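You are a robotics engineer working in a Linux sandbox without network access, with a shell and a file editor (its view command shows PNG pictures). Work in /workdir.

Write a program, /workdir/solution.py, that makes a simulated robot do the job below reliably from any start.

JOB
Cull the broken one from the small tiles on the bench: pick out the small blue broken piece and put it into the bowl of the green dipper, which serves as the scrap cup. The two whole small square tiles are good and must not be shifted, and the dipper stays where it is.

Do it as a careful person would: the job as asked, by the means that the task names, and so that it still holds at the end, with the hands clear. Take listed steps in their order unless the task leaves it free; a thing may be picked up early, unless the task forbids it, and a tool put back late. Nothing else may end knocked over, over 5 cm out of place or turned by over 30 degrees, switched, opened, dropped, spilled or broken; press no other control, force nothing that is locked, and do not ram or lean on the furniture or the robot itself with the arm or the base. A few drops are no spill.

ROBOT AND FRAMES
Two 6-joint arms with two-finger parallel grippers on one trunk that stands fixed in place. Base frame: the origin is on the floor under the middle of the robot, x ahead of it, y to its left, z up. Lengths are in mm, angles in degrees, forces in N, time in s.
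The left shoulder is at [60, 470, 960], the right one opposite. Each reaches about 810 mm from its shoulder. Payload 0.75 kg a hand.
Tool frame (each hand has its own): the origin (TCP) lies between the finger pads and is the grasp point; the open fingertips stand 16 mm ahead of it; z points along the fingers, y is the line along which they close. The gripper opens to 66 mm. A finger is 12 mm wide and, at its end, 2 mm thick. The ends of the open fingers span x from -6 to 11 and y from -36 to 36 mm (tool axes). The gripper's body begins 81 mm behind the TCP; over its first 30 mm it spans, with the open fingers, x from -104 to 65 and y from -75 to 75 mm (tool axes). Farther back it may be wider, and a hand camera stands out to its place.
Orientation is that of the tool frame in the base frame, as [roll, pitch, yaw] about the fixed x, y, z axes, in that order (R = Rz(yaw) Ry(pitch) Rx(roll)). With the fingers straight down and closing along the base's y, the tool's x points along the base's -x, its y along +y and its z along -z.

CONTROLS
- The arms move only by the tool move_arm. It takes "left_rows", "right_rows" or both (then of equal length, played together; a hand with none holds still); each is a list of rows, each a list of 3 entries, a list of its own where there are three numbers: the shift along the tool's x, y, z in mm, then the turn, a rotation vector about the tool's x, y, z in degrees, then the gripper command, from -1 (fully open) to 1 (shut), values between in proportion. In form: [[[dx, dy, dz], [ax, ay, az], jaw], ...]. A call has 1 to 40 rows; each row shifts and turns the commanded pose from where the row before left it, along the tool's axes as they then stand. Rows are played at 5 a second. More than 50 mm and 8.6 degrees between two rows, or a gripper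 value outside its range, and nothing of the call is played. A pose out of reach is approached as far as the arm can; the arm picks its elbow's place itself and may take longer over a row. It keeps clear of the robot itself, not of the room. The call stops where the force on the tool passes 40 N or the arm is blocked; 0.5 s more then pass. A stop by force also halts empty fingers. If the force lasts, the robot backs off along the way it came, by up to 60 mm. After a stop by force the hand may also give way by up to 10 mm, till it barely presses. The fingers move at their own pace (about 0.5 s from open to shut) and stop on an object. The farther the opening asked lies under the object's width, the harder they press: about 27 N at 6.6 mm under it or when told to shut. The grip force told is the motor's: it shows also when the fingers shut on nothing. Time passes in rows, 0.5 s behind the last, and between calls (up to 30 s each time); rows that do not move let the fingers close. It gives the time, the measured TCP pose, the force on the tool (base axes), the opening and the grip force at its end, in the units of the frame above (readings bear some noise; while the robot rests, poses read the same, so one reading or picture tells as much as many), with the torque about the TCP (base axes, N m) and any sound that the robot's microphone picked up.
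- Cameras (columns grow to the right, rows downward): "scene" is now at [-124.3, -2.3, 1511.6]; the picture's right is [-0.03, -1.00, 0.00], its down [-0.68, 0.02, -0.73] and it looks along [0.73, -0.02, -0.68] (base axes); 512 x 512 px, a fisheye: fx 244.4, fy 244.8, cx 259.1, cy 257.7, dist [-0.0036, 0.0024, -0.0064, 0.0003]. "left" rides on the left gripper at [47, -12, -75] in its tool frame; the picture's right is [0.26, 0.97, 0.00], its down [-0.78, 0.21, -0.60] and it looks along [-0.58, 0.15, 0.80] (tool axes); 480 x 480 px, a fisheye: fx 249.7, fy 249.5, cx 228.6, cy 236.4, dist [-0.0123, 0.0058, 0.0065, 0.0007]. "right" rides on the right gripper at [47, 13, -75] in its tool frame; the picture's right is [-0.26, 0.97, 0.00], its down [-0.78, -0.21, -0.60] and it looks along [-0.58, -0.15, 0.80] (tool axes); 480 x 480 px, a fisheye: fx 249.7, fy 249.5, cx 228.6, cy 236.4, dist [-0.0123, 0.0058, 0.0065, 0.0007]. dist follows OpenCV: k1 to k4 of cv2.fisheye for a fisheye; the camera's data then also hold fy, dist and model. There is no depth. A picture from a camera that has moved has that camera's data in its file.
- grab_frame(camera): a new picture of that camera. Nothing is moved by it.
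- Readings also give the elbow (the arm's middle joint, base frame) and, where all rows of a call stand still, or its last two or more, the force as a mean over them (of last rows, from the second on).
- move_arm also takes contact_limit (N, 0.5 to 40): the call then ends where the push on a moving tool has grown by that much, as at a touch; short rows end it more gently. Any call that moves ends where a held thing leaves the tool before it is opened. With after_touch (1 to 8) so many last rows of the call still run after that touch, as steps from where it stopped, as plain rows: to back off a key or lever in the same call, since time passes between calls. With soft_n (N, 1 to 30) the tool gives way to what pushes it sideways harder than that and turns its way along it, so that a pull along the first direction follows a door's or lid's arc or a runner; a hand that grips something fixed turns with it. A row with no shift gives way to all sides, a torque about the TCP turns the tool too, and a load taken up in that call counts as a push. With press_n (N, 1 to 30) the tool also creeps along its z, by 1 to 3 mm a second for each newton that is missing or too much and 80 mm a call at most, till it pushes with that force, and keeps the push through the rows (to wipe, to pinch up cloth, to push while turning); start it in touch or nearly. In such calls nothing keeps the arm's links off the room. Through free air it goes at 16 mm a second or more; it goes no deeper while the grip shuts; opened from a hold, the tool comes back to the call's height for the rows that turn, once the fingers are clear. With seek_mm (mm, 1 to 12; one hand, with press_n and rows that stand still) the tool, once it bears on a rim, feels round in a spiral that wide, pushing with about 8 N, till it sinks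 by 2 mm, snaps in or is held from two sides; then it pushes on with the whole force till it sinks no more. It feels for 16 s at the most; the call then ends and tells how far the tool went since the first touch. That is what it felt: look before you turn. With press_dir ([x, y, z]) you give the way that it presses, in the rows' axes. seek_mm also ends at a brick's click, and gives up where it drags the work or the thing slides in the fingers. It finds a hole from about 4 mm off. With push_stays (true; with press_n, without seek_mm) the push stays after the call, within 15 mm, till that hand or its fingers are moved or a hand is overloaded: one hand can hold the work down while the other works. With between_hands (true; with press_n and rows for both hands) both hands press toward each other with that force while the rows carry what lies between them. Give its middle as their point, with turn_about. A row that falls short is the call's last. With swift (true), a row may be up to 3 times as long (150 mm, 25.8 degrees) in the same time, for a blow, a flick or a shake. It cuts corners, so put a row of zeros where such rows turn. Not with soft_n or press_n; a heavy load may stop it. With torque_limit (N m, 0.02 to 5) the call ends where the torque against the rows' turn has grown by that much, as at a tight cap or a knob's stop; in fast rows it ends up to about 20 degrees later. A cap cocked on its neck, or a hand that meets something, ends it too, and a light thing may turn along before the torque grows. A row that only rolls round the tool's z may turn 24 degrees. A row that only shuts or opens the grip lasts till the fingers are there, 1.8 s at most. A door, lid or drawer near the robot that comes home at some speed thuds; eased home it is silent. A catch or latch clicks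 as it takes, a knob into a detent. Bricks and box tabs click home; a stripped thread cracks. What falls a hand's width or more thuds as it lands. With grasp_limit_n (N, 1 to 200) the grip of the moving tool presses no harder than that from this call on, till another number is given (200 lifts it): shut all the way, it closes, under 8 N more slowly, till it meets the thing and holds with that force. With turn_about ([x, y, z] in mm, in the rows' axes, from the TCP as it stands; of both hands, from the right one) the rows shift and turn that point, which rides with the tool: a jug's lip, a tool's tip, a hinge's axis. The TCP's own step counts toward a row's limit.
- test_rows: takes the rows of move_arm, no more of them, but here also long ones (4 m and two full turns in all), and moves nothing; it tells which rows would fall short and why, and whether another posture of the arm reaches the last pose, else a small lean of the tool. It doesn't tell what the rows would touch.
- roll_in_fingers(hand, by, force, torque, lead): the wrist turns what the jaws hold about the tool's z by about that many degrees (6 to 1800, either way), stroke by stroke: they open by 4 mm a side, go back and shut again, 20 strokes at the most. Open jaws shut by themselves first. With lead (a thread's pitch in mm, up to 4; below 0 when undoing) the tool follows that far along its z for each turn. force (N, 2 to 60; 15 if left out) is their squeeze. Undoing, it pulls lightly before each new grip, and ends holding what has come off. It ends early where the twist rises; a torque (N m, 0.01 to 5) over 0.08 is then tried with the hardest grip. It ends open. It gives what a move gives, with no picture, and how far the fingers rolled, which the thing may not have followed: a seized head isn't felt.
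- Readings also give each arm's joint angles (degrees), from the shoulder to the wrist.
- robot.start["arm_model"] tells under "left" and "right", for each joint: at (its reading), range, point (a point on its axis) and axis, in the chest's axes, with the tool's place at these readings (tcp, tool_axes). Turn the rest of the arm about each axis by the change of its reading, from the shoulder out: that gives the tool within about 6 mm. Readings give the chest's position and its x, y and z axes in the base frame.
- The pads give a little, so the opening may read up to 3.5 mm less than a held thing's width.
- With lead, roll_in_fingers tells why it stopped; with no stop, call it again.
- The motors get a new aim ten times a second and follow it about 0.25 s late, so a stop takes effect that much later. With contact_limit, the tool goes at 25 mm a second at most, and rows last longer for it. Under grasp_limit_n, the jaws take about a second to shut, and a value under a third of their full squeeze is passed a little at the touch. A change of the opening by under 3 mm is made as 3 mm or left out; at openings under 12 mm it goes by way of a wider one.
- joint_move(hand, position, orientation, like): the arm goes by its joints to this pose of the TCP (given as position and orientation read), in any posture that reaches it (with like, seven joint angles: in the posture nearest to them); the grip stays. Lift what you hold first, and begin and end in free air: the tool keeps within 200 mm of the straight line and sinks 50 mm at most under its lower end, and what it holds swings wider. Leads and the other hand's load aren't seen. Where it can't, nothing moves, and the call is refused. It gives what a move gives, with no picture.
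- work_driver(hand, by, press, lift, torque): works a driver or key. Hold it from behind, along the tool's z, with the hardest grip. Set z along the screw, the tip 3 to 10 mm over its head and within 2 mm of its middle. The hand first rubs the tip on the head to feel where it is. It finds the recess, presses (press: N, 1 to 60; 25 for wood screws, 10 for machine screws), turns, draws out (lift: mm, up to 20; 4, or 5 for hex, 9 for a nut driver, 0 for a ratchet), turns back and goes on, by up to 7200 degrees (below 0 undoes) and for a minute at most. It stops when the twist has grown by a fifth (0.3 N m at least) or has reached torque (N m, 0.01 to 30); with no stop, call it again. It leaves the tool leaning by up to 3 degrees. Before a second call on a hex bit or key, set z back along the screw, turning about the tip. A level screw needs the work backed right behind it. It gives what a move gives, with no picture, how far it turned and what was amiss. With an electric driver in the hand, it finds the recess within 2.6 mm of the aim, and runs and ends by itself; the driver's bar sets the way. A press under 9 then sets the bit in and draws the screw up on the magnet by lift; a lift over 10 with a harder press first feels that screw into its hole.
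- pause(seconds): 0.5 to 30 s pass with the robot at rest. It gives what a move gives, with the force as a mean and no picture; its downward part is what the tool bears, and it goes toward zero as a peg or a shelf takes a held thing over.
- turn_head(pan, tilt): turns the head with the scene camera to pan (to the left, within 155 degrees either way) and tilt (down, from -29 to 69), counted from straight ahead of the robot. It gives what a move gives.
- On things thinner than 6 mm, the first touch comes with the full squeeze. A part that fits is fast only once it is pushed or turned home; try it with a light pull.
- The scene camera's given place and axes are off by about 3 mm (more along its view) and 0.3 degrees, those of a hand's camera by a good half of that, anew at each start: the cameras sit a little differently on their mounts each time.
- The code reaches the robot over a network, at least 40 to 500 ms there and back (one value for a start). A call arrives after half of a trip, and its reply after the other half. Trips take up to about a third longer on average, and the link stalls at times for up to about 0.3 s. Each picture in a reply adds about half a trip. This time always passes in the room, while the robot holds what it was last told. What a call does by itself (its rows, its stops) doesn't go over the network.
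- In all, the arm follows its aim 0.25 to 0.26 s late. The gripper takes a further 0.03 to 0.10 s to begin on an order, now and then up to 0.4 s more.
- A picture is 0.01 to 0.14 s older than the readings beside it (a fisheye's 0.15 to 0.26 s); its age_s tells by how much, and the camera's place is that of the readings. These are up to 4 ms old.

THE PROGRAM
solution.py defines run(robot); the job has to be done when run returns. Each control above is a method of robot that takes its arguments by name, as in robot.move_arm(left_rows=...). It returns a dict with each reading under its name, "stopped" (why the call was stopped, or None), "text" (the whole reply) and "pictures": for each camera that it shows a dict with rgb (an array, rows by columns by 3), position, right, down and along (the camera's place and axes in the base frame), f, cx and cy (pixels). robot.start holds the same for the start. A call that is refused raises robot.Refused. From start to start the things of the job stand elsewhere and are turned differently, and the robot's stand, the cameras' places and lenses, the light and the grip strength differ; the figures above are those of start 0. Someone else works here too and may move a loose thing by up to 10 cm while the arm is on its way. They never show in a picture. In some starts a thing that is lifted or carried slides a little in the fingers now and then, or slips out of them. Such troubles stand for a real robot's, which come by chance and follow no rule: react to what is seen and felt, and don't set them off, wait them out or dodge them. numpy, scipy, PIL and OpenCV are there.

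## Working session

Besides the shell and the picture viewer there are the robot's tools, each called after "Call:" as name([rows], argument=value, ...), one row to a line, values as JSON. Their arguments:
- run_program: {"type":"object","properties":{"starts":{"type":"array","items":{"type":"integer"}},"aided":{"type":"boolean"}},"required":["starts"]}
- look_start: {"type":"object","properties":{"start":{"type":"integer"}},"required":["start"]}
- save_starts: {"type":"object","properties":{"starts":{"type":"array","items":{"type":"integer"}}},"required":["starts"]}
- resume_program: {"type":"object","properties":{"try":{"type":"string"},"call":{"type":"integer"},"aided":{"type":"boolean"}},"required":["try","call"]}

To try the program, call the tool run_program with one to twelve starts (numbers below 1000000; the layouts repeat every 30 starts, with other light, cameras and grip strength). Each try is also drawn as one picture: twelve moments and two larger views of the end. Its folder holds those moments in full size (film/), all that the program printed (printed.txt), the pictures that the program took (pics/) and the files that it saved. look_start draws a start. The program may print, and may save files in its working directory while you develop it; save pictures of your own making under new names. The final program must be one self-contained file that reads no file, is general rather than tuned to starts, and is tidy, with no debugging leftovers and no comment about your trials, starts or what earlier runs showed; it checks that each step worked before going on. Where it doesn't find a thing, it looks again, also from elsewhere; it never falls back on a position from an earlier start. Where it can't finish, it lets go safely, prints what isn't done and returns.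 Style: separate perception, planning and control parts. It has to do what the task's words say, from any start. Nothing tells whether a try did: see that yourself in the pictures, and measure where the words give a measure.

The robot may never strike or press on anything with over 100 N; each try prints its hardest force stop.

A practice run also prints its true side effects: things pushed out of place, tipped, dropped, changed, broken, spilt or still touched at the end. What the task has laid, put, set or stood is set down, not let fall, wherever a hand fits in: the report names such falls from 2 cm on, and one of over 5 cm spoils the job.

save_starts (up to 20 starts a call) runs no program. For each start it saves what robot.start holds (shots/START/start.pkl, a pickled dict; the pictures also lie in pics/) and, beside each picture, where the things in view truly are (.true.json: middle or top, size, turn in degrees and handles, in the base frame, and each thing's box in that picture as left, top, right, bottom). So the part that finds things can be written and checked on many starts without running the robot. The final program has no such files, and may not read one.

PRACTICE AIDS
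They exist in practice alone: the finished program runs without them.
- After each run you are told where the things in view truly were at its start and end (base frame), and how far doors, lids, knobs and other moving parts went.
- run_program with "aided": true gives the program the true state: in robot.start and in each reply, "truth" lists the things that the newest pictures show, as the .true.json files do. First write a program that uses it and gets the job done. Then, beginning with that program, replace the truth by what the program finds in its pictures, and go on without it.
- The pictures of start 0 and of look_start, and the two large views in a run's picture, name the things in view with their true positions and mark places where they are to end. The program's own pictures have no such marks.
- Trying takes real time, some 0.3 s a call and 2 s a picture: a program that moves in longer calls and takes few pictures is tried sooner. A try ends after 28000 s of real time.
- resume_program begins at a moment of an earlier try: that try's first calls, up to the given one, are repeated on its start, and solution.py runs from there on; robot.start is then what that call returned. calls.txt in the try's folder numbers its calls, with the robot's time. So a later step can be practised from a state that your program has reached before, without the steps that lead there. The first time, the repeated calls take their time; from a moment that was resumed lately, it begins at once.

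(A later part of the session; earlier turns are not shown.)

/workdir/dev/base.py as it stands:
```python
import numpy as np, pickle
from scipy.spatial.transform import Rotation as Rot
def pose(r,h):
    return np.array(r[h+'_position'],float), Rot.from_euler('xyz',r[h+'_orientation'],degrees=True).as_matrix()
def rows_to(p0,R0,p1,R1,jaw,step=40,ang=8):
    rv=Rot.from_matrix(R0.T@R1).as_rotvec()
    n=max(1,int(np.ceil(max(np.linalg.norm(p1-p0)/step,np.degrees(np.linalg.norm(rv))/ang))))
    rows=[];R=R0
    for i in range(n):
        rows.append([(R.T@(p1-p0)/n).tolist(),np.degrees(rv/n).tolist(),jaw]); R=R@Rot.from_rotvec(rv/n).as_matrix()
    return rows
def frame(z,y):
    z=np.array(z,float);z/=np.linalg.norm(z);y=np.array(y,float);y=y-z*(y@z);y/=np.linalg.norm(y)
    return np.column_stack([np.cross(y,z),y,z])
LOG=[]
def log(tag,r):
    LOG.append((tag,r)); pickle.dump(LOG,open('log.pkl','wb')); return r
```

```bash
cd /workdir; ls runs/003_start0 runs/003_start0/pics; cut -c1-400 runs/003_start0/printed.txt; cat runs/003_start0/calls.txt | cut -c1-200
```

```text
runs/003_start0:
calls.txt
film
film.png
log.pkl
pics
printed.txt
solution.py

runs/003_start0/pics:
000_left.json
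000_left.png
000_right.json
000_right.png
000_scene.json
000_scene.png
005_scene.json
005_scene.png
007_right.json
007_right.png
012_right.json
012_right.png
015_right.json
015_right.png
018_right.json
018_right.png
019_scene.json
019_scene.png
022_left.json
022_left.png
025_left.json
025_left.png
026_right.json
026_right.png
[{'name': 'broken tile piece', 'centre': [503.0, -133.0, 891.0], 'size': [65.0, 46.0, 18.0], 'yaw': -90.0, 'tilt': 0, 'foot_top_z': [882.0, 900.0]}, {'name': 'green dipper', 'centre': [552.0, 17.0, 871.0], 'size': [191.0, 92.0, 66.0], 'yaw': -95.0, 'tilt': 21, 'foot_top_z': [804.0, 938.0]}, {'name': 'small diamond tile', 'centre': [500.0, -130.0, 874.0], 'size': [100.0, 100.0, 16.0], 'yaw': -90.0,
right aim [300, -350, 1100] err [ 0.4  1.5 -2.1] [ 0.3  0.6 -0.1] [26.4, -16.4, 0.0, 100.1, 0.5, 96.8, 26.5] [10.1, 6.3, 6.7] None 2.0 []
clock: 2.0
left_position: [265.2, 118.0, 1102.6]
left_orientation: [179.5, -0.3, 179.9]
left_force: [-1.0, 1.9, -2.5]
left_moment: [-0.08, -0.11, 0.0]
left_width: 65.9
left_finger_force: 0.0
left_joint angles: [59.7, 11.0, 0.0, 67.6, 0.0, 102.0, 59.6]
left_elbow: [117.8, 370.0, 1242.9]
right_position: [300.4, -348.5, 1097.9]
right_orientation: [179.7, -0.6, 179.9]
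right_force: [10.1, 6.3, 6.7]
right_moment: [-0.08, 0.02, -0.02]
right_width: 65.9
right_finger_force: 0.1
right_joint angles: [26.4, -16.4, 0.0, 100.1, 0.5, 96.8, 26.5]
right_elbow: [35.0, -481.9, 1265.0]
right joints allow a turn about the tool's z of: [150.0, -200.0]
chest position: [0.0, 0.1, 960.1]
chest axes: [[1.0, 0.0, 0.0], [0.0, 1.0, 0.0], [0.0, 0.0, 1.0]]
head pan, tilt: [-1.6, 43.2]
left aim [300, 350, 1150] err [ 1.8 -3.8 -3.2] [-0.1  0.5  0. ] [26.9, -14.1, 0.0, 88.5, 0.3, 106.2, 26.9] [12.2, -7.3, 8.2] None 4.0 []
clock: 5.2
left_position: [301.6, 347.3, 1146.8]
left_orientation: [-179.9, -0.6, -179.9]
left_force: [12.0, -7.0, 7.6]
left_moment: [-0.06, -0.37, 0.07]
left_width: 65.9
left_finger_force: 0.0
left_joint angles: [26.6, -14.2, 0.0, 88.5, 0.4, 106.2, 26.8]
left_elbow: [46.0, 477.1, 1265.0]
right_position: [299.9, -350.0, 1097.6]
right_orientation: [179.7, -0.6, 179.8]
right_force: [9.9, 5.1, 4.4]
right_moment: [-0.14, -0.01, -0.04]
right_width: 65.9
right_finger_force: 0.1
right_joint angles: [26.1, -16.6, 0.0, 100.3, 0.6, 96.7, 26.4]
right_elbow: [34.0, -482.9, 1265.0]
chest position: [0.0, 0.1, 960.1]
chest axes: [[1.0, 0.0, 0.0], [0.0, 1.0, 0.0], [0.0, 0.0, 1.0]]
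head pan, tilt: [-0.1, 44.8]
taken
right aim [450, -133, 1000] err [-1.6 -2.5  6.2] [ 0.2 -0.2  0.4] [40.7, 32.8, 0.0, 52.1, 0.0, 94.7, 40.2] [-16.9, -15.0, -7.7] None 7.8 []
right aim [450, -133, 1000] err [ 0.8 -0.4  0.5] [ 0.1 -0.3 -0.1] [40.8, 33.7, 0.0, 51.8, -0.1, 94.3, 40.9] [-11.6, -11.3, -3.4] None 9.0 []
right aim [450, -133, 1000] err [ 1.5  1.1 -0.9] [-0.  -0.2 -0.1] [40.9, 34.2, 0.0, 51.1, -0.1, 94.5, 40.9] [-16.0, -14.3, -7.0] None 9.9 []
right aim [460, -133, 950] err [-1.6  4.   4.8] [ 0.2 -0.5 -0.1] [40.6, 35.6, 0.0, 57.2, -0.1, 86.7, 40.7] [2.0, 2.4, 5.3] None 11.0 []
right aim [460, -133, 1000] err [-0.7 -1.2 -5.1] [-0.4  0.6  0.4] [40.0, 36.4, 0.0, 48.2, 0.1, 96.2, 39.6] [-19.5, -15.5, -7.5] None 12.4 []
right aim [480, -150, 990] err [ 2.  -0.1  0.8] [ 0.1 -0.  -0.4] [37.1, 37.8, 0.0, 46.5, 0.1, 95.7, -52.5] [-21.1, -14.6, -8.1] None 15.5 []
right aim [490, -140, 940] err [ 1.8 -2.3  3.1] [ 0.2 -0.1 -0.1] [37.2, 40.9, 0.0, 50.1, 0.1, 88.9, -52.7] [2.7, 1.7, 5.3] None 16.9 []
left aim [400, 100, 1100] err [0.1 3.7 8.4] [-0.7 -1.  -0. ] [47.2, 42.1, 0.0, 14.5, -0.2, 122.3, 47.1] [-7.4, 8.7, -4.3] None 19.8 []
left aim [480, 60, 1000] err [ -1.4  -4.8 -14.8] [1.3 1.2 0.1] [46.2, 37.3, 0.0, 50.4, -4.3, 74.8, 45.0] [15.3, -15.7, 6.2] None 21.3 []
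left aim [500, 60, 960] err [ 0.7  0.8 17.2] [-1.  -1.   0.1] [44.0, 37.6, 0.0, 52.0, -3.8, 69.5, 43.2] [5.0, -4.4, 7.1] None 22.5 []
{'stopped': None, 'text': 'every row is in reach', 'every row is in reach': '', 'truth': [{'name': 'broken tile piece', 'centre': [503.0, -133.0, 891.0], 'size': [65.0, 46.0, 18.0], 'yaw': -90.0, 'tilt': 0, 'foot_top_z': [882.0, 900.0]}, {'name': 'green dipper', 'centre': [552.0, 17.0, 871.0], 'size': [191.0, 92.0, 66.0], 'yaw': -95.0, 'tilt': 21, 'foot_top_z': [804.0, 938.0]}, {'name': 'small dia
1 2.0 s move_arm
2 4.0 s move_arm
3 5.2 s turn_head
4 5.4 s grab_frame
5 7.8 s move_arm
6 8.0 s grab_frame
7 9.0 s move_arm
8 9.9 s move_arm
9 11.0 s move_arm
10 11.2 s grab_frame
11 12.4 s move_arm
12 15.5 s move_arm
13 15.7 s grab_frame
14 16.9 s move_arm
15 17.1 s grab_frame
16 17.4 s grab_frame
17 19.8 s move_arm
18 21.3 s move_arm
19 21.5 s grab_frame
20 22.5 s move_arm
21 22.7 s grab_frame
22 23.0 s grab_frame
23 23.3 s test_rows
```

View /workdir/runs/003_start0/film.png

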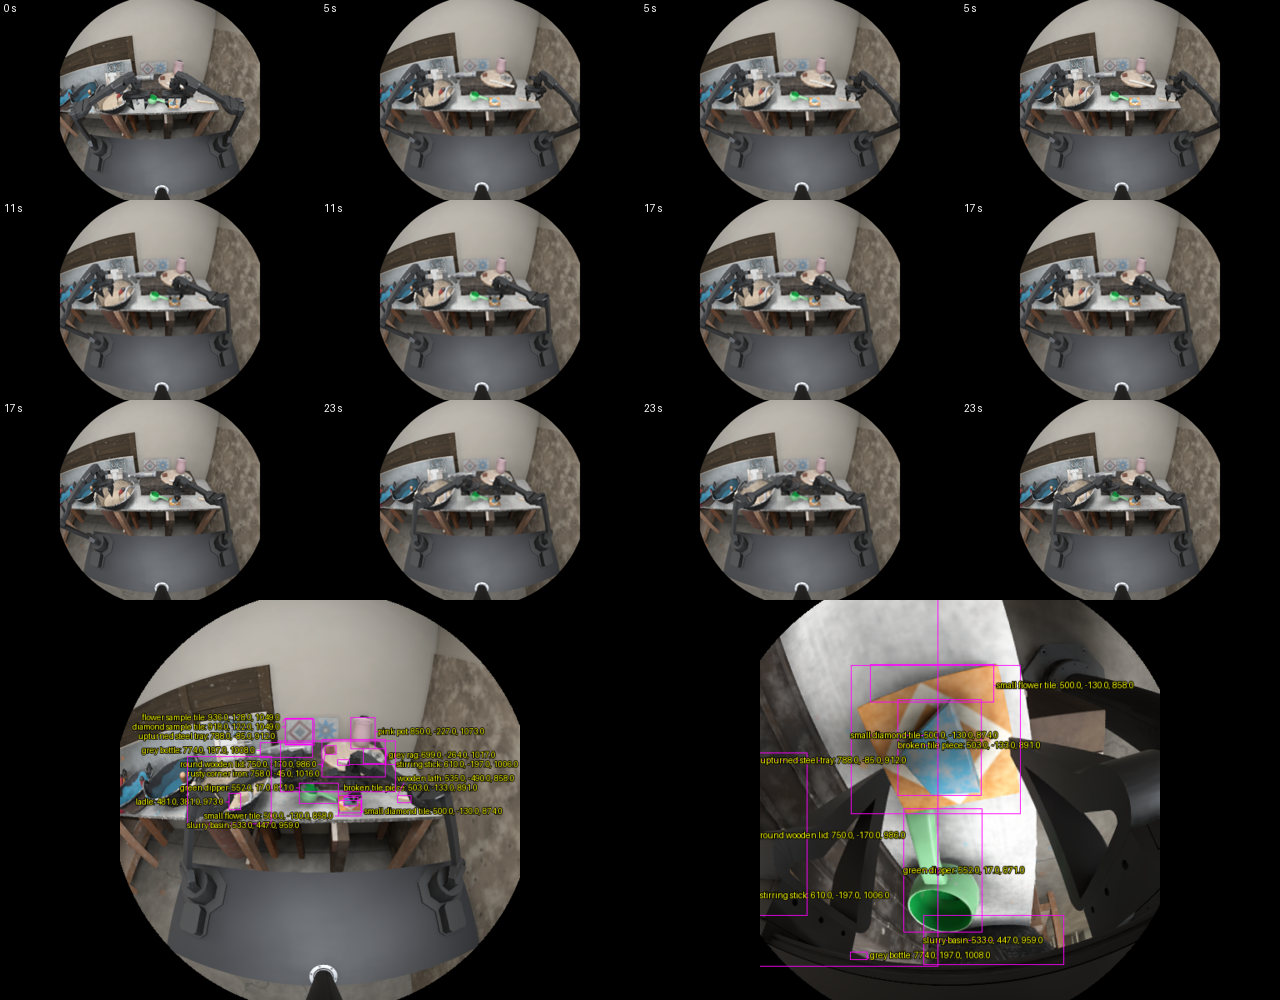

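```bash
cd /workdir; cat > dev/grid.py <<'E'
import sys,numpy as np,cv2
from PIL import Image
def grid(ims,cols,out,size=None):
    if size: ims=[cv2.resize(i,(size,size),interpolation=cv2.INTER_CUBIC if size>i.shape[0] else cv2.INTER_AREA) for i in ims]
    while len(ims)%cols: ims.append(np.zeros_like(ims[0]))
    Image.fromarray(np.vstack([np.hstack(ims[i:i+cols]) for i in range(0,len(ims),cols)])).save(out)
if __name__=='__main__':
    out,cols,size=sys.argv[1],int(sys.argv[2]),int(sys.argv[3])
    ims=[]
    for f in sys.argv[4:]:
        i=np.array(Image.open(f).convert('RGB')); i=cv2.resize(i,(size,size),interpolation=cv2.INTER_CUBIC if size>i.shape[0] else cv2.INTER_AREA)
        cv2.putText(i,f.split('/')[-1][:-4],(3,14),0,.5,(255,255,0),1); ims.append(i)
    grid(ims,cols,out)
E
cd runs/003_start0/pics; python3 ../../../dev/grid.py /workdir/v.png 3 600 007_right.png 012_right.png 015_right.png 018_right.png 025_left.png 026_right.png
```

```text
(no output)
```

View /workdir/v.png

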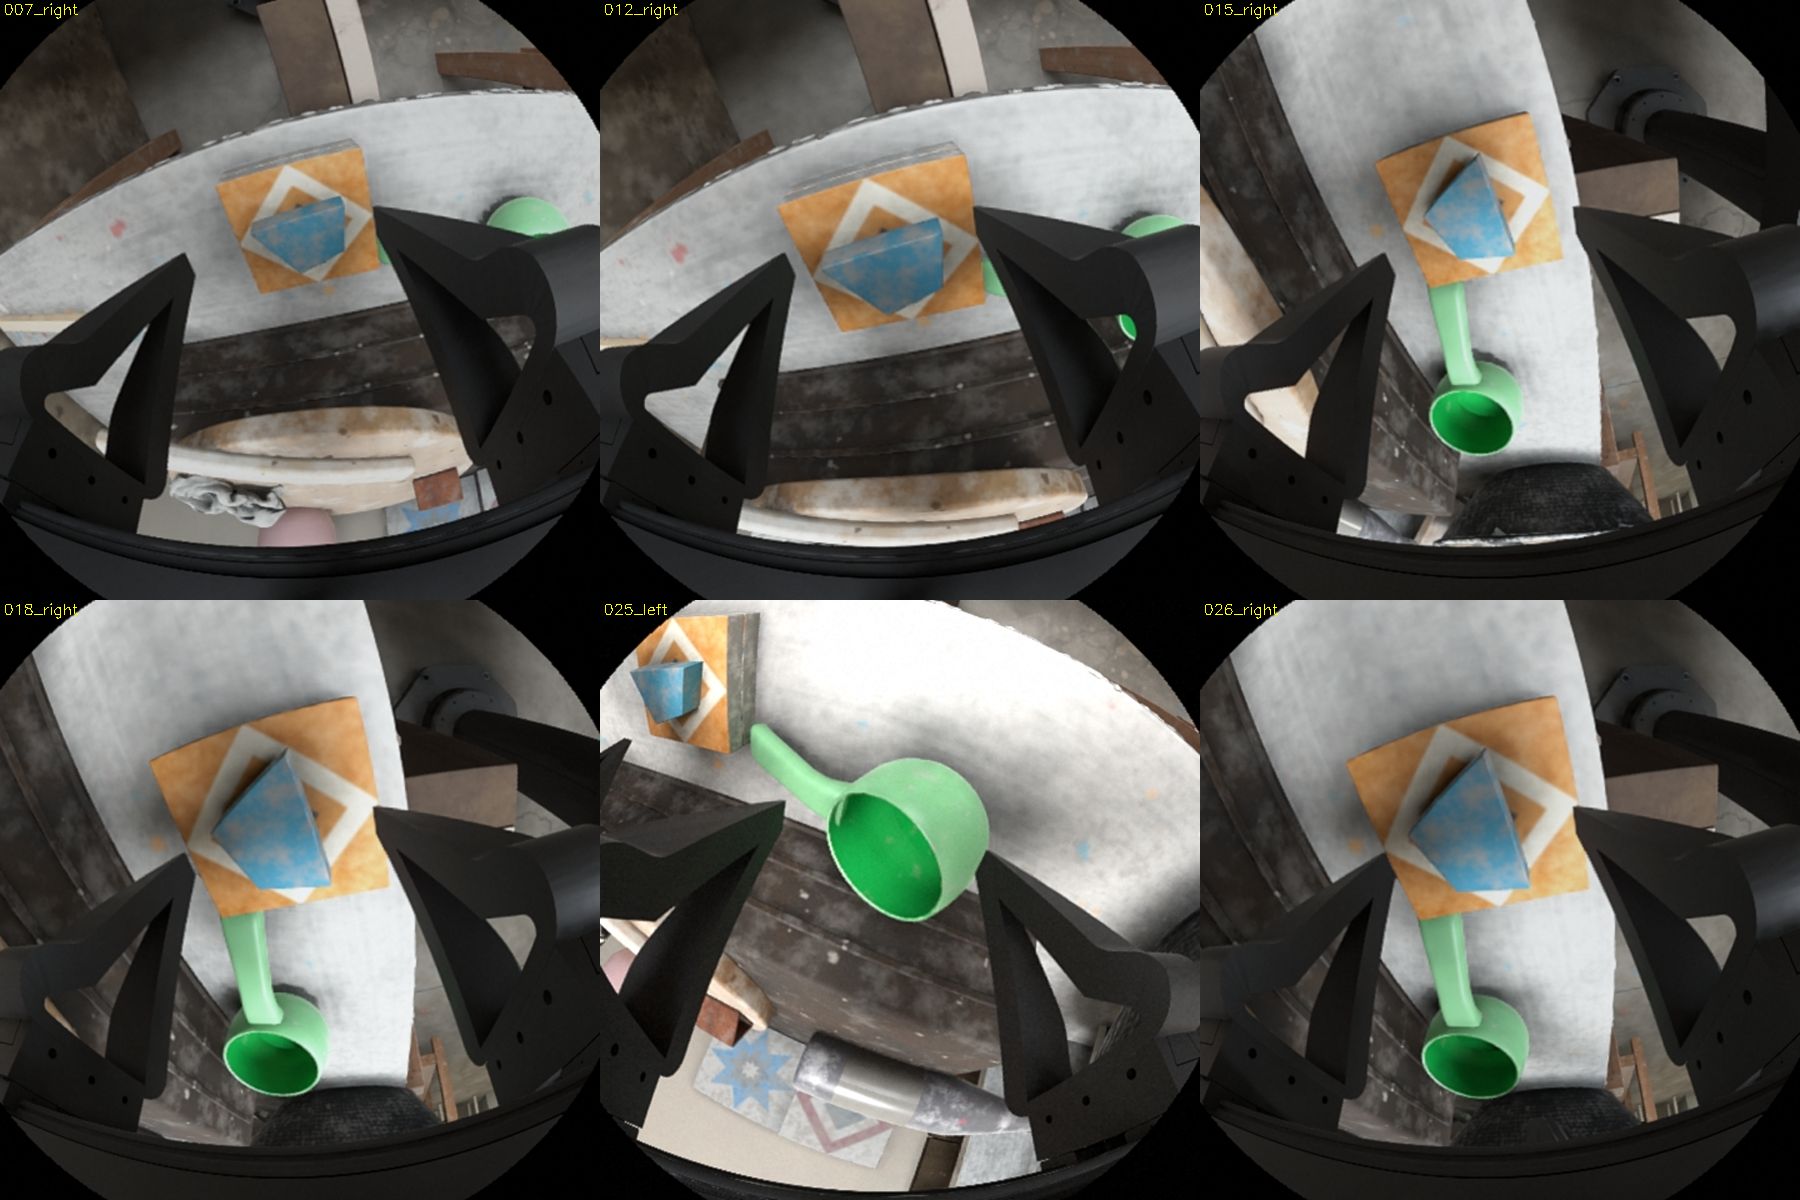

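```bash
cd /workdir; cat > dev/cam.py <<'E'
import numpy as np,cv2,json
from PIL import Image
from scipy.spatial.transform import Rotation as Rot
from scipy.optimize import least_squares
class Cam:
    def __init__(s,p):
        s.rgb=p.get('rgb'); s.p=np.array(p['position'],float)
        R=np.column_stack([p['right'],p['down'],p['along']]); u,_,v=np.linalg.svd(R); s.R=u@v
        s.f=np.array([p['f'],p['fy']]); s.c=np.array([p['cx'],p['cy']]); s.k=np.array(p['dist'])
    def projc(s,q):
        q=np.asarray(q,float); r=np.hypot(q[...,0],q[...,1])+1e-9; t=np.arctan2(r,q[...,2]); t2=t*t
        d=t*(1+t2*(s.k[0]+t2*(s.k[1]+t2*(s.k[2]+t2*s.k[3]))))
        return q[...,:2]*(d/r)[...,None]*s.f+s.c
    def proj(s,P): return s.projc((np.asarray(P,float)-s.p)@s.R)
    def rayc(s,uv):
        m=(np.asarray(uv,float)-s.c)/s.f; d=np.linalg.norm(m,axis=-1)+1e-9; t=d.copy()
        for _ in range(8):
            t2=t*t; t=d/(1+t2*(s.k[0]+t2*(s.k[1]+t2*(s.k[2]+t2*s.k[3]))))
        return np.concatenate([m*(np.sin(t)/d)[...,None],np.cos(t)[...,None]],-1)
    def ray(s,uv): return s.rayc(uv)@s.R.T
    def onz(s,uv,z):
        r=s.ray(uv); return s.p+r*((z-s.p[2])/r[...,2])[...,None]
    def ortho(s,c,z,half,res):
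        g=np.arange(-half,half,res); X,Y=np.meshgrid(c[0]-g,c[1]-g,indexing='ij')
        uv=s.proj(np.stack([X,Y,np.full_like(X,z)],-1)).astype(np.float32)
        return cv2.remap(s.rgb,uv[...,0],uv[...,1],cv2.INTER_CUBIC)
def load(f):
    p=json.load(open(f+'.json')); p['rgb']=np.array(Image.open(f+'.png').convert('RGB')); return Cam(p)
def pnp(c,P,uv):
    p0,R0=c.p.copy(),c.R.copy()
    def f(x):
        c.p=p0+x[:3]; c.R=Rot.from_rotvec(x[3:]).as_matrix()@R0
        return (c.proj(P)-uv).ravel()
    r=least_squares(f,np.zeros(6),x_scale=[1,1,1,.01,.01,.01]); f(r.x); return r.x[:3],np.degrees(r.x[3:]),r.fun
E
cat > dev/t1.py <<'E'
from cam import *
from grid import grid
d='../runs/003_start0/pics/'
ims=[]
for n,uv in [('018_right',[(150,162),(357,97),(388,285),(222,317)]),('012_right',None),('015_right',[(176,161),(327,112),(362,258),(226,287)])]:
    c=load(d+n)
    if uv:
        uv=(np.array(uv)+.5)*.8-.5
        print(pnp(c,[[550,-180,882],[450,-180,882],[450,-80,882],[550,-80,882]],uv))
    ims+= [c.ortho([500,-130],882,60,.2),c.ortho([500,-130],900,60,.2)]
grid(ims,2,'../v.png')
E
cd dev; python3 t1.py
```

```text
(array([-5.20855061,  5.09476574,  4.82110865]), array([-1.09573903, -2.51714708, -0.73573813]), array([-0.33077561, -0.43411617, -0.24219916,  0.53068705,  0.4202564 ,
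       -0.0745119 ,  0.15012194, -0.03248825]))
(array([-6.86839239, 19.93750004,  9.90426567]), array([-5.22469785, -2.96581795, -1.11223114]), array([-2.60734660e-01, -6.49625107e-01, -6.22665503e-02, -5.77917719e-05,
       -6.31443775e-01,  2.10280364e-01,  9.59734890e-01,  4.21996359e-01]))
```

View /workdir/v.png

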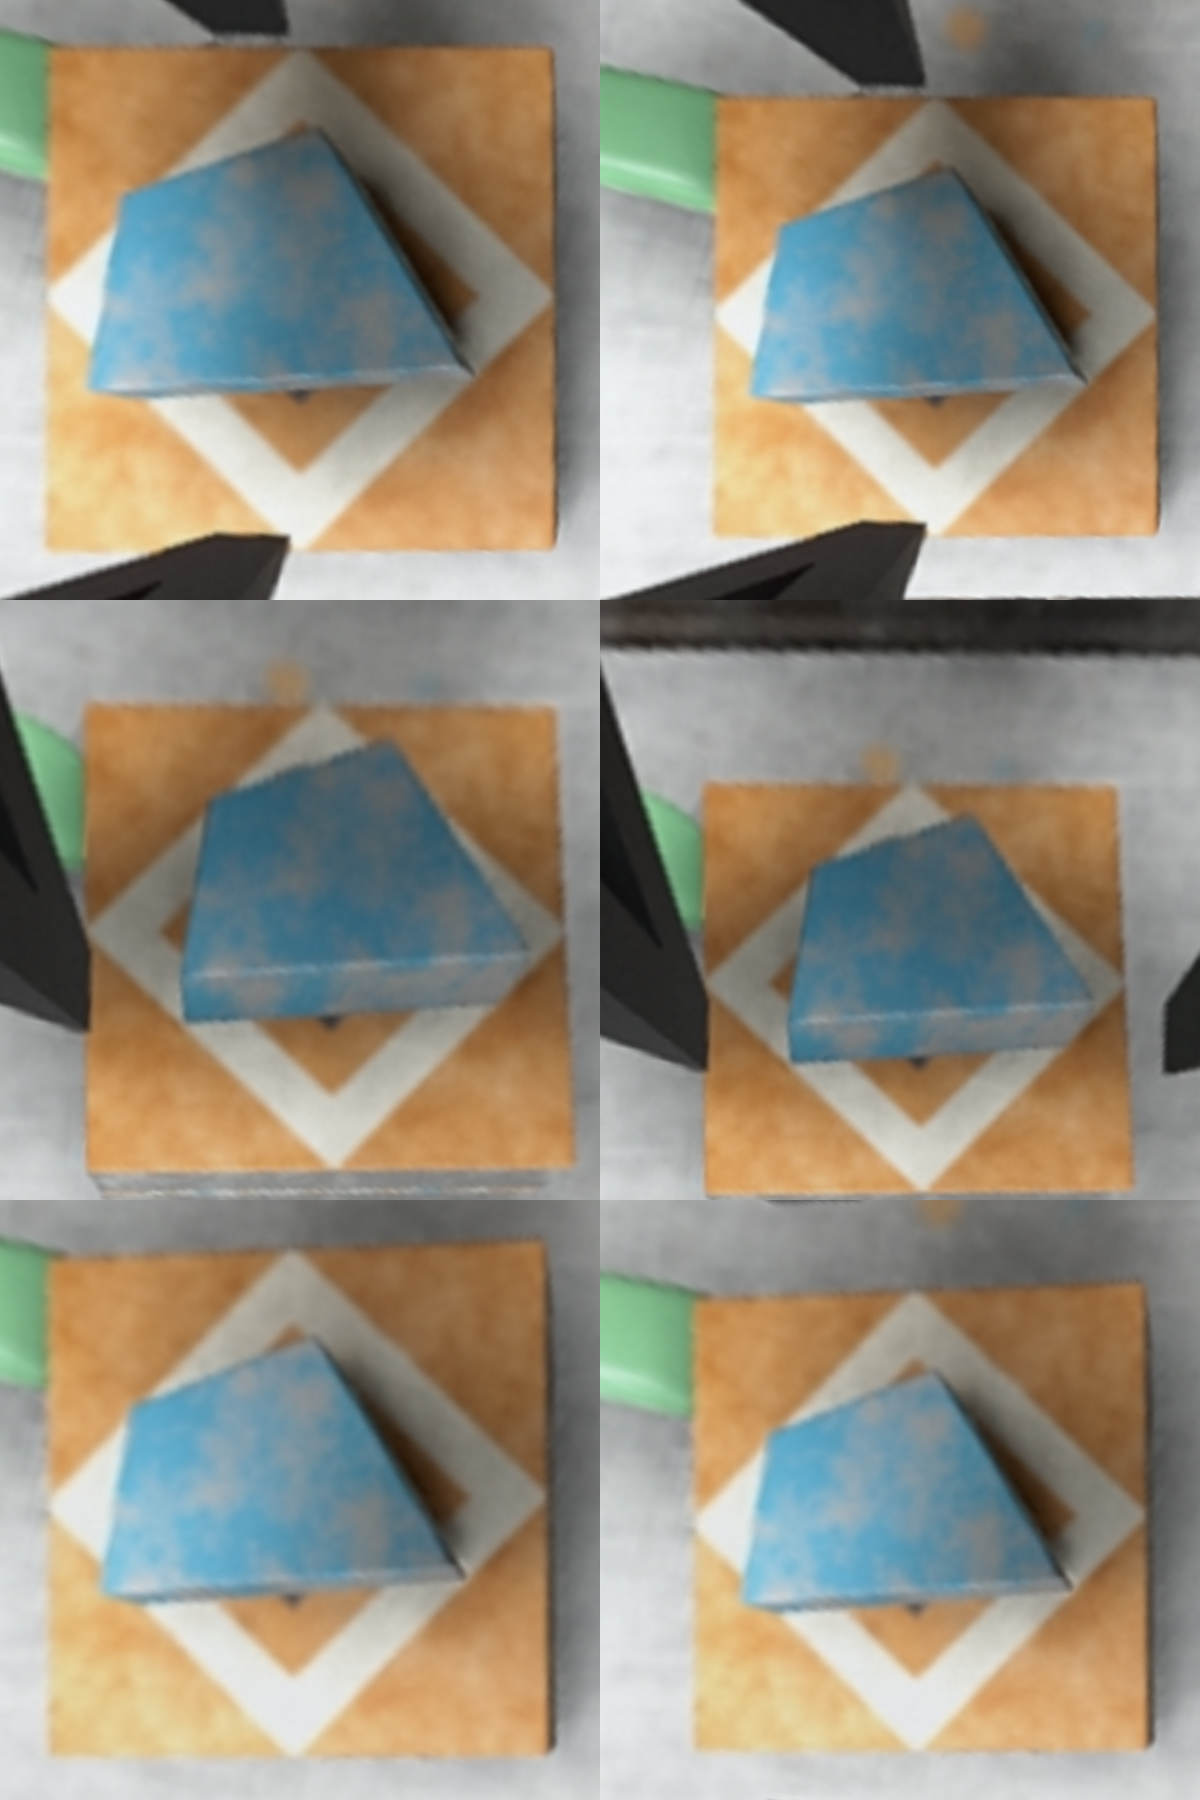

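```bash
cd /workdir; cat dev/base.py > solution.py; cat >> solution.py <<'E'
def run(robot):
    r=robot.start; log('start',r)
    def go(h,p,R,jaw=-1):
        nonlocal r
        p0,R0=pose(r,h)
        r=log('go',robot.move_arm(**{h+'_rows':rows_to(p0,R0,np.array(p,float),R,jaw)}))
        p1,R1=pose(r,h)
        print(h,'aim',p,'err',(p1-p).round(1),np.degrees(Rot.from_matrix(R1@R.T).as_rotvec()).round(1),r[h+'_joint angles'],r[h+'_force'],r[h+'_width'],r['stopped'],r['clock'])
    def grab(c): return log('grab',robot.grab_frame(camera=c))
    D=frame([0,0,-1],[0,1,0])
    go('right',[300,-250,1100],D)
    robot.turn_head(pan=0,tilt=45)
    # left looks at the dipper
    go('left',[400,100,1100],D)
    go('left',[440,30,1010],frame([0.2,-0.2,-1],[0,1,0])); grab('left')
    go('left',[490,40,980],frame([0.2,-0.3,-1],[1,0,0])); grab('left')
    go('left',[490,0,980],frame([0.3,-0.4,-1],[1,0,0])); grab('left')
    go('left',[490,40,1000],frame([0.2,-0.3,-1],[1,0,0]))
    go('left',[330,100,1050],frame([0.2,-0.3,-1],[1,0,0]))
    # left looks at the right hand
    go('left',[350,100,1000],frame([0,-0.6,-1],[1,0,0]))
    go('right',[350,-90,1000],D); grab('left'); grab('scene')
    go('right',[350,-90,1000],frame([0,0,-1],[-1,0,0])); grab('left'); grab('scene')
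    go('right',[350,-90,1000],frame([0,0,-1],[-1,0,0]),-0.3); grab('left'); grab('right')
    go('right',[350,-90,1000],frame([0,0,-1],[-1,0,0]),0.45); grab('left'); grab('right')
    go('right',[350,-90,1000],frame([0,0,-1],[-1,0,0]),1); grab('left'); grab('right')
    go('right',[350,-90,1000],frame([0,0,-1],[-1,0,0]),-1); grab('right')
    go('right',[470,-60,1000],frame([0.3,0.6,-1],[-1,0,0])); grab('right')
    go('right',[480,-10,980],frame([0.5,0.7,-1],[-1,0,0])); grab('right'); grab('scene')
E
```

```text
(no output)
```

Call:
run_program(starts=[20])

```text
start 20: the program ran to its end; ended at 30 s after 34 calls; force stops 0; side effects: none; picture: runs/004_start20/film.png
truly, at the start (base frame, mm): broken tile piece middle [503.0, -133.0, 891.0], turned -90.0 degrees; green dipper middle [488.0, 25.0, 871.0], turned -74.0 degrees; small diamond tile middle [500.0, -130.0, 874.0], turned -90.0 degrees; small flower tile middle [500.0, -130.0, 858.0], turned -90.0 degrees; stirring stick middle [610.0, -197.0, 1006.0], turned -115.0 degrees; ladle middle [481.0, 381.0, 973.0], turned 99.0 degrees
truly, at the end (base frame, mm): broken tile piece middle [503.0, -133.0, 891.0], turned -90.0 degrees; green dipper middle [488.0, 25.0, 871.0], turned -74.0 degrees; small diamond tile middle [500.0, -130.0, 874.0], turned -90.0 degrees; small flower tile middle [500.0, -130.0, 858.0], turned -90.0 degrees; stirring stick middle [610.0, -197.0, 1006.0], turned -115.0 degrees; rusty corner iron middle [758.0, -45.0, 1016.0], turned -78.0 degrees; round wooden lid middle [750.0, -170.0, 986.0], turned -90.0 degrees; upturned steel tray middle [788.0, -85.0, 912.0], turned -90.0 degrees; ladle middle [481.0, 381.0, 973.0], turned 99.0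 degrees; grey rag middle [699.0, -264.0, 1017.0], turned -120.0 degrees; grey bottle middle [774.0, 197.0, 1008.0], turned -176.0 degrees; slurry basin middle [533.0, 447.0, 959.0], turned -90.0 degrees; pink pot middle [850.0, -227.0, 1073.0], turned -90.0 degrees
right aim [300, -250, 1100] err [ 1.5  3.3 -2.4] [-0.3  0.8  0. ] [42.6, -4.9, 0.0, 88.6, 0.3, 97.2, 42.6] [10.2, 9.8, 7.8] 65.9 None 1.4
left aim [400, 100, 1100] err [-2.7  0.4  0.1] [ 0.   0.3 -0. ] [47.5, 42.0, 0.0, 16.6, 0.3, 121.6, 47.6] [-10.9, 10.4, -7.0] 65.9 None 4.7
left aim [440, 30, 1010] err [ 5.6  1.  -4. ] [0.5 0.3 0.1] [49.1, 39.0, 0.0, 42.7, -1.2, 83.1, 48.1] [15.0, -16.2, 8.7] 65.9 None 6.2
left aim [490, 40, 980] err [-4.1 -1.7  6.4] [-0.5 -0.2  0.2] [44.0, 40.3, 0.0, 45.2, 4.3, 74.6, -44.7] [-23.2, 20.0, -9.3] 65.9 None 9.3
left aim [490, 0, 980] err [ 0.9  3.7 -0.8] [ 0.3  0.2 -0.5] [46.2, 43.0, 0.0, 43.3, 3.5, 67.8, -41.8] [-20.4, 22.0, -6.7] 65.9 None 10.4
left aim [490, 40, 1000] err [  0.4  -4.  -10.6] [-0.1  0.4  0.5] [43.8, 42.9, 0.0, 39.7, 4.4, 78.2, -44.3] [-14.6, 12.3, -9.4] 65.9 None 11.7
left aim [330, 100, 1050] err [ 3.3  0.5 -1.6] [ 0.4 -0.1 -0.1] [53.2, 6.5, 0.0, 86.3, 0.7, 67.7, -35.5] [11.5, -15.0, 6.6] 65.9 None 13.5
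left aim [350, 100, 1000] err [-3.8  0.2 16.3] [-0.9 -1.6 -0.3] [43.2, 6.6, 0.0, 95.9, 26.3, 56.6, -58.2] [1.6, -2.2, 7.1] 65.9 None 14.8
right aim [350, -90, 1000] err [-0.8 -3.7  6.1] [ 0.4 -0.3  0. ] [52.4, 23.2, 0.0, 68.0, 0.0, 88.3, 52.4] [-11.8, -15.0, -5.9] 65.9 None 16.5
right aim [350, -90, 1000] err [0.4 2.3 1.4] [ 0.  -0.5  0. ] [53.0, 24.6, 0.0, 66.6, -0.4, 88.5, -37.1] [-4.4, -5.3, 0.1] 65.9 None 20.0
right aim [350, -90, 1000] err [0.5 2.2 1. ] [ 0.  -0.3  0.1] [52.9, 24.7, 0.0, 66.6, -0.3, 88.5, -37.3] [-6.1, -7.7, -2.4] 42.8 None 21.8
right aim [350, -90, 1000] err [ 0.4  1.1 -0.5] [-0.1 -0.1  0.1] [52.7, 24.7, 0.0, 66.9, -0.1, 88.4, -37.4] [4.3, 7.1, 4.9] 18.0 None 23.1
right aim [350, -90, 1000] err [-0.2 -0.6 -6.3] [-0.4  0.2  0.1] [52.6, 24.7, 0.0, 68.0, -0.1, 87.8, -37.5] [7.7, 12.0, 5.8] 0.0 None 24.4
right aim [350, -90, 1000] err [-0.7 -1.1 -3.6] [-0.4  0.6 -0. ] [52.5, 24.7, 0.0, 67.5, 0.2, 88.5, -37.5] [-7.0, -9.3, -6.7] 65.9 None 26.2
right aim [470, -60, 1000] err [-0.1  0.4  5.1] [ 0.   0.  -0.1] [40.8, 24.4, 0.0, 72.8, 15.8, 52.1, -51.5] [9.2, 8.1, 5.7] 65.9 None 28.1
right aim [480, -10, 980] err [-1.  -3.2  5.8] [ 0.7 -0.   0.2] [45.4, 28.5, 0.0, 72.9, 10.2, 38.2, -43.2] [-8.3, -9.0, 0.3] 65.9 None 29.4
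```

```bash
cd /workdir/runs/004_start20/pics; ls *.png | tr '\n' ' '; python3 ../../../dev/grid.py /workdir/v.png 4 480 $(ls *_left.png *_right.png | grep -v ^000)
```

```text
000_left.png 000_right.png 000_scene.png 006_left.png 008_left.png 010_left.png 016_left.png 017_scene.png 019_left.png 020_scene.png 022_left.png 023_right.png 025_left.png 026_right.png 028_left.png 029_right.png 032_right.png 034_right.png 036_right.png 037_scene.png 
```

View /workdir/v.png

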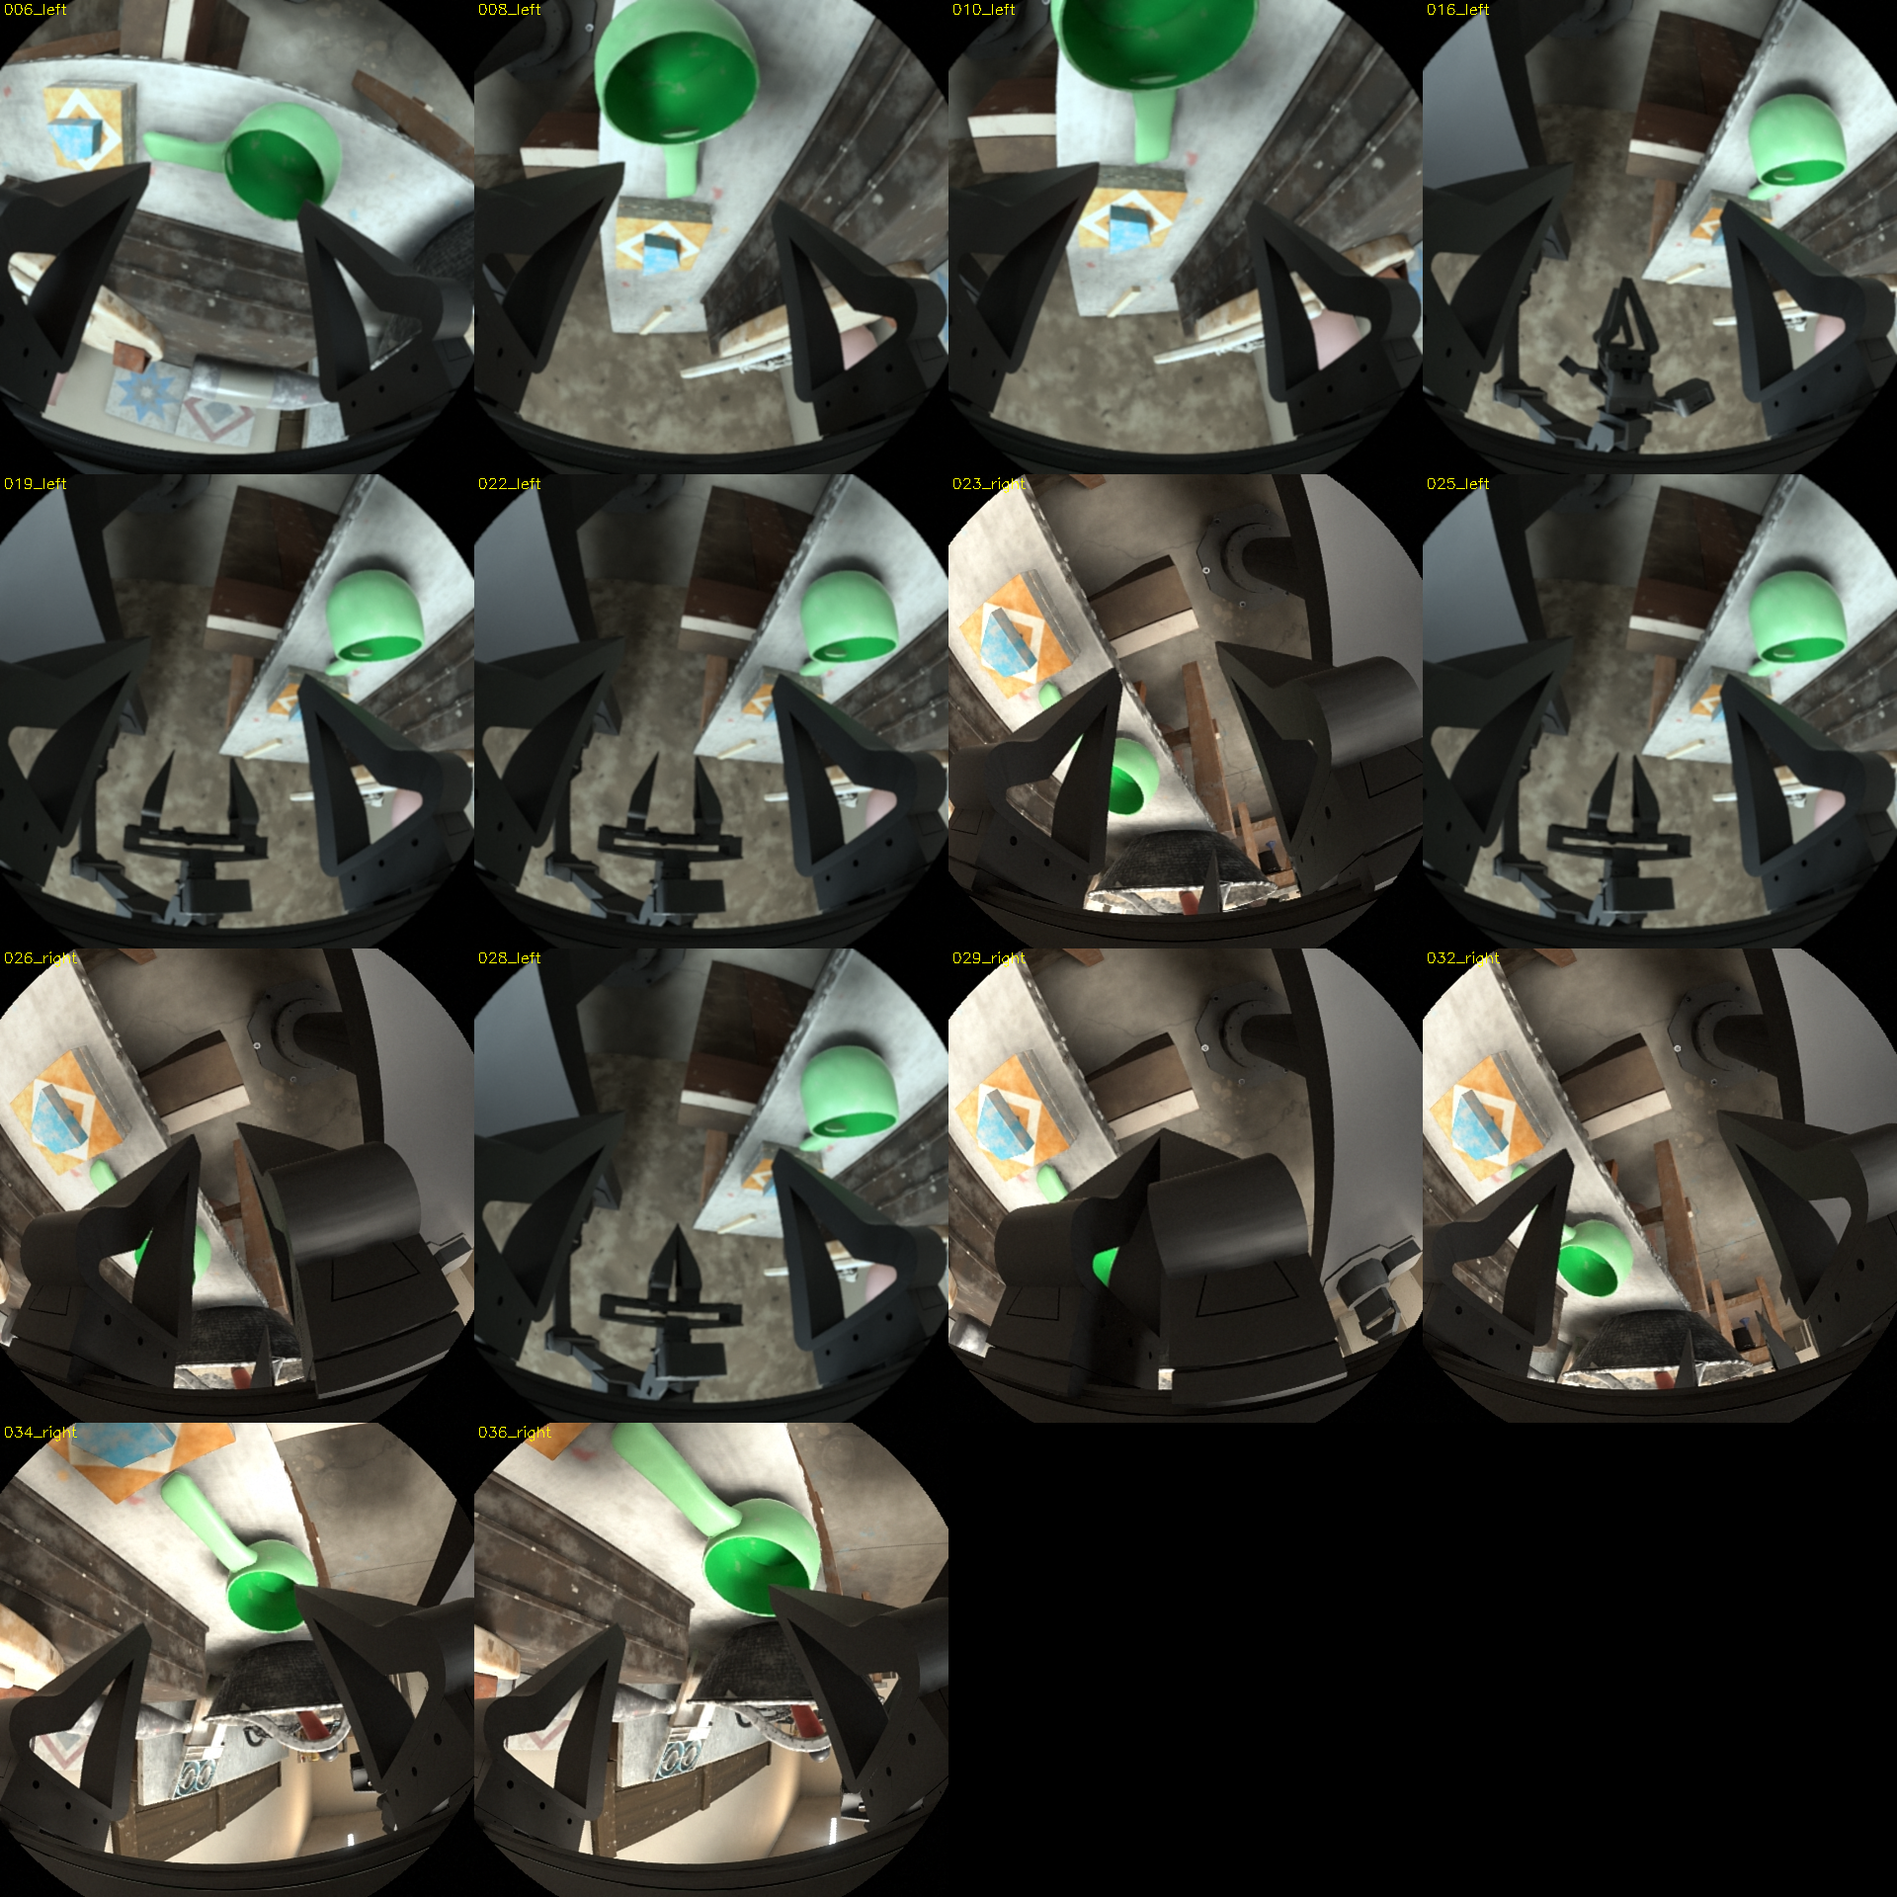

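```bash
cd /workdir/dev; cat > t2.py <<'E'
from cam import *
from grid import grid
import pickle
from base import pose
d='../runs/004_start20/'
L=pickle.load(open(d+'log.pkl','rb'))
last=None; pics=[]
for t,r in L:
    if t=='grab':
        for k,p in r['pictures'].items(): pics.append((k,p,last))
    else: last=r
def plane(c,o,a,b,ra,rb,res=.25,gain=2.5):
    A,B=np.meshgrid(np.arange(*ra,res),np.arange(*rb,res))
    uv=c.proj(o+A[...,None]*a+B[...,None]*b).astype(np.float32)
    im=cv2.remap(c.rgb,uv[...,0],uv[...,1],cv2.INTER_CUBIC); im=(255*np.clip(im/255*gain,0,1)**.8).astype(np.uint8)
    for v in range(-200,200,20):
        x=int((v-ra[0])/res); y=int((v-rb[0])/res)
        im[:,x:x+1]=(255,255,0) if v==0 else (0,120,200); im[y:y+1]=(255,255,0) if v==0 else (0,120,200)
    return im
print([(i,k) for i,(k,p,l) in enumerate(pics)])
ims=[]
k,p,l=pics[14]; c=Cam(p); o,R=pose(l,'right'); print(k,(c.p-o)@R, l['right_width'])
ims.append(plane(c,o-33*R[:,1],R[:,0],R[:,2],(-80,80),(-120,40)))
ims.append(plane(c,o+33*R[:,1],R[:,0],R[:,2],(-80,80),(-120,40)))
k,p,l=pics[3]; c=Cam(p); o,R=pose(l,'right')
ims.append(plane(c,o+36*R[:,1],R[:,0],R[:,2],(-160,160),(-260,60),.5))
for i in (5,9,11):
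    k,p,l=pics[i]; c=Cam(p); o,R=pose(l,'right');print(k,l['right_width'])
    ims.append(plane(c,o,R[:,1],R[:,2],(-80,80),(-120,40)))
grid(ims,3,'../v.png')
E
python3 t2.py
```

```text
[(0, 'left'), (1, 'left'), (2, 'left'), (3, 'left'), (4, 'scene'), (5, 'left'), (6, 'scene'), (7, 'left'), (8, 'right'), (9, 'left'), (10, 'right'), (11, 'left'), (12, 'right'), (13, 'right'), (14, 'right'), (15, 'right'), (16, 'scene')]
right [ 47.61001537  12.44365917 -75.24780251] 65.9
left 65.9
left 18.0
left 0.0
```

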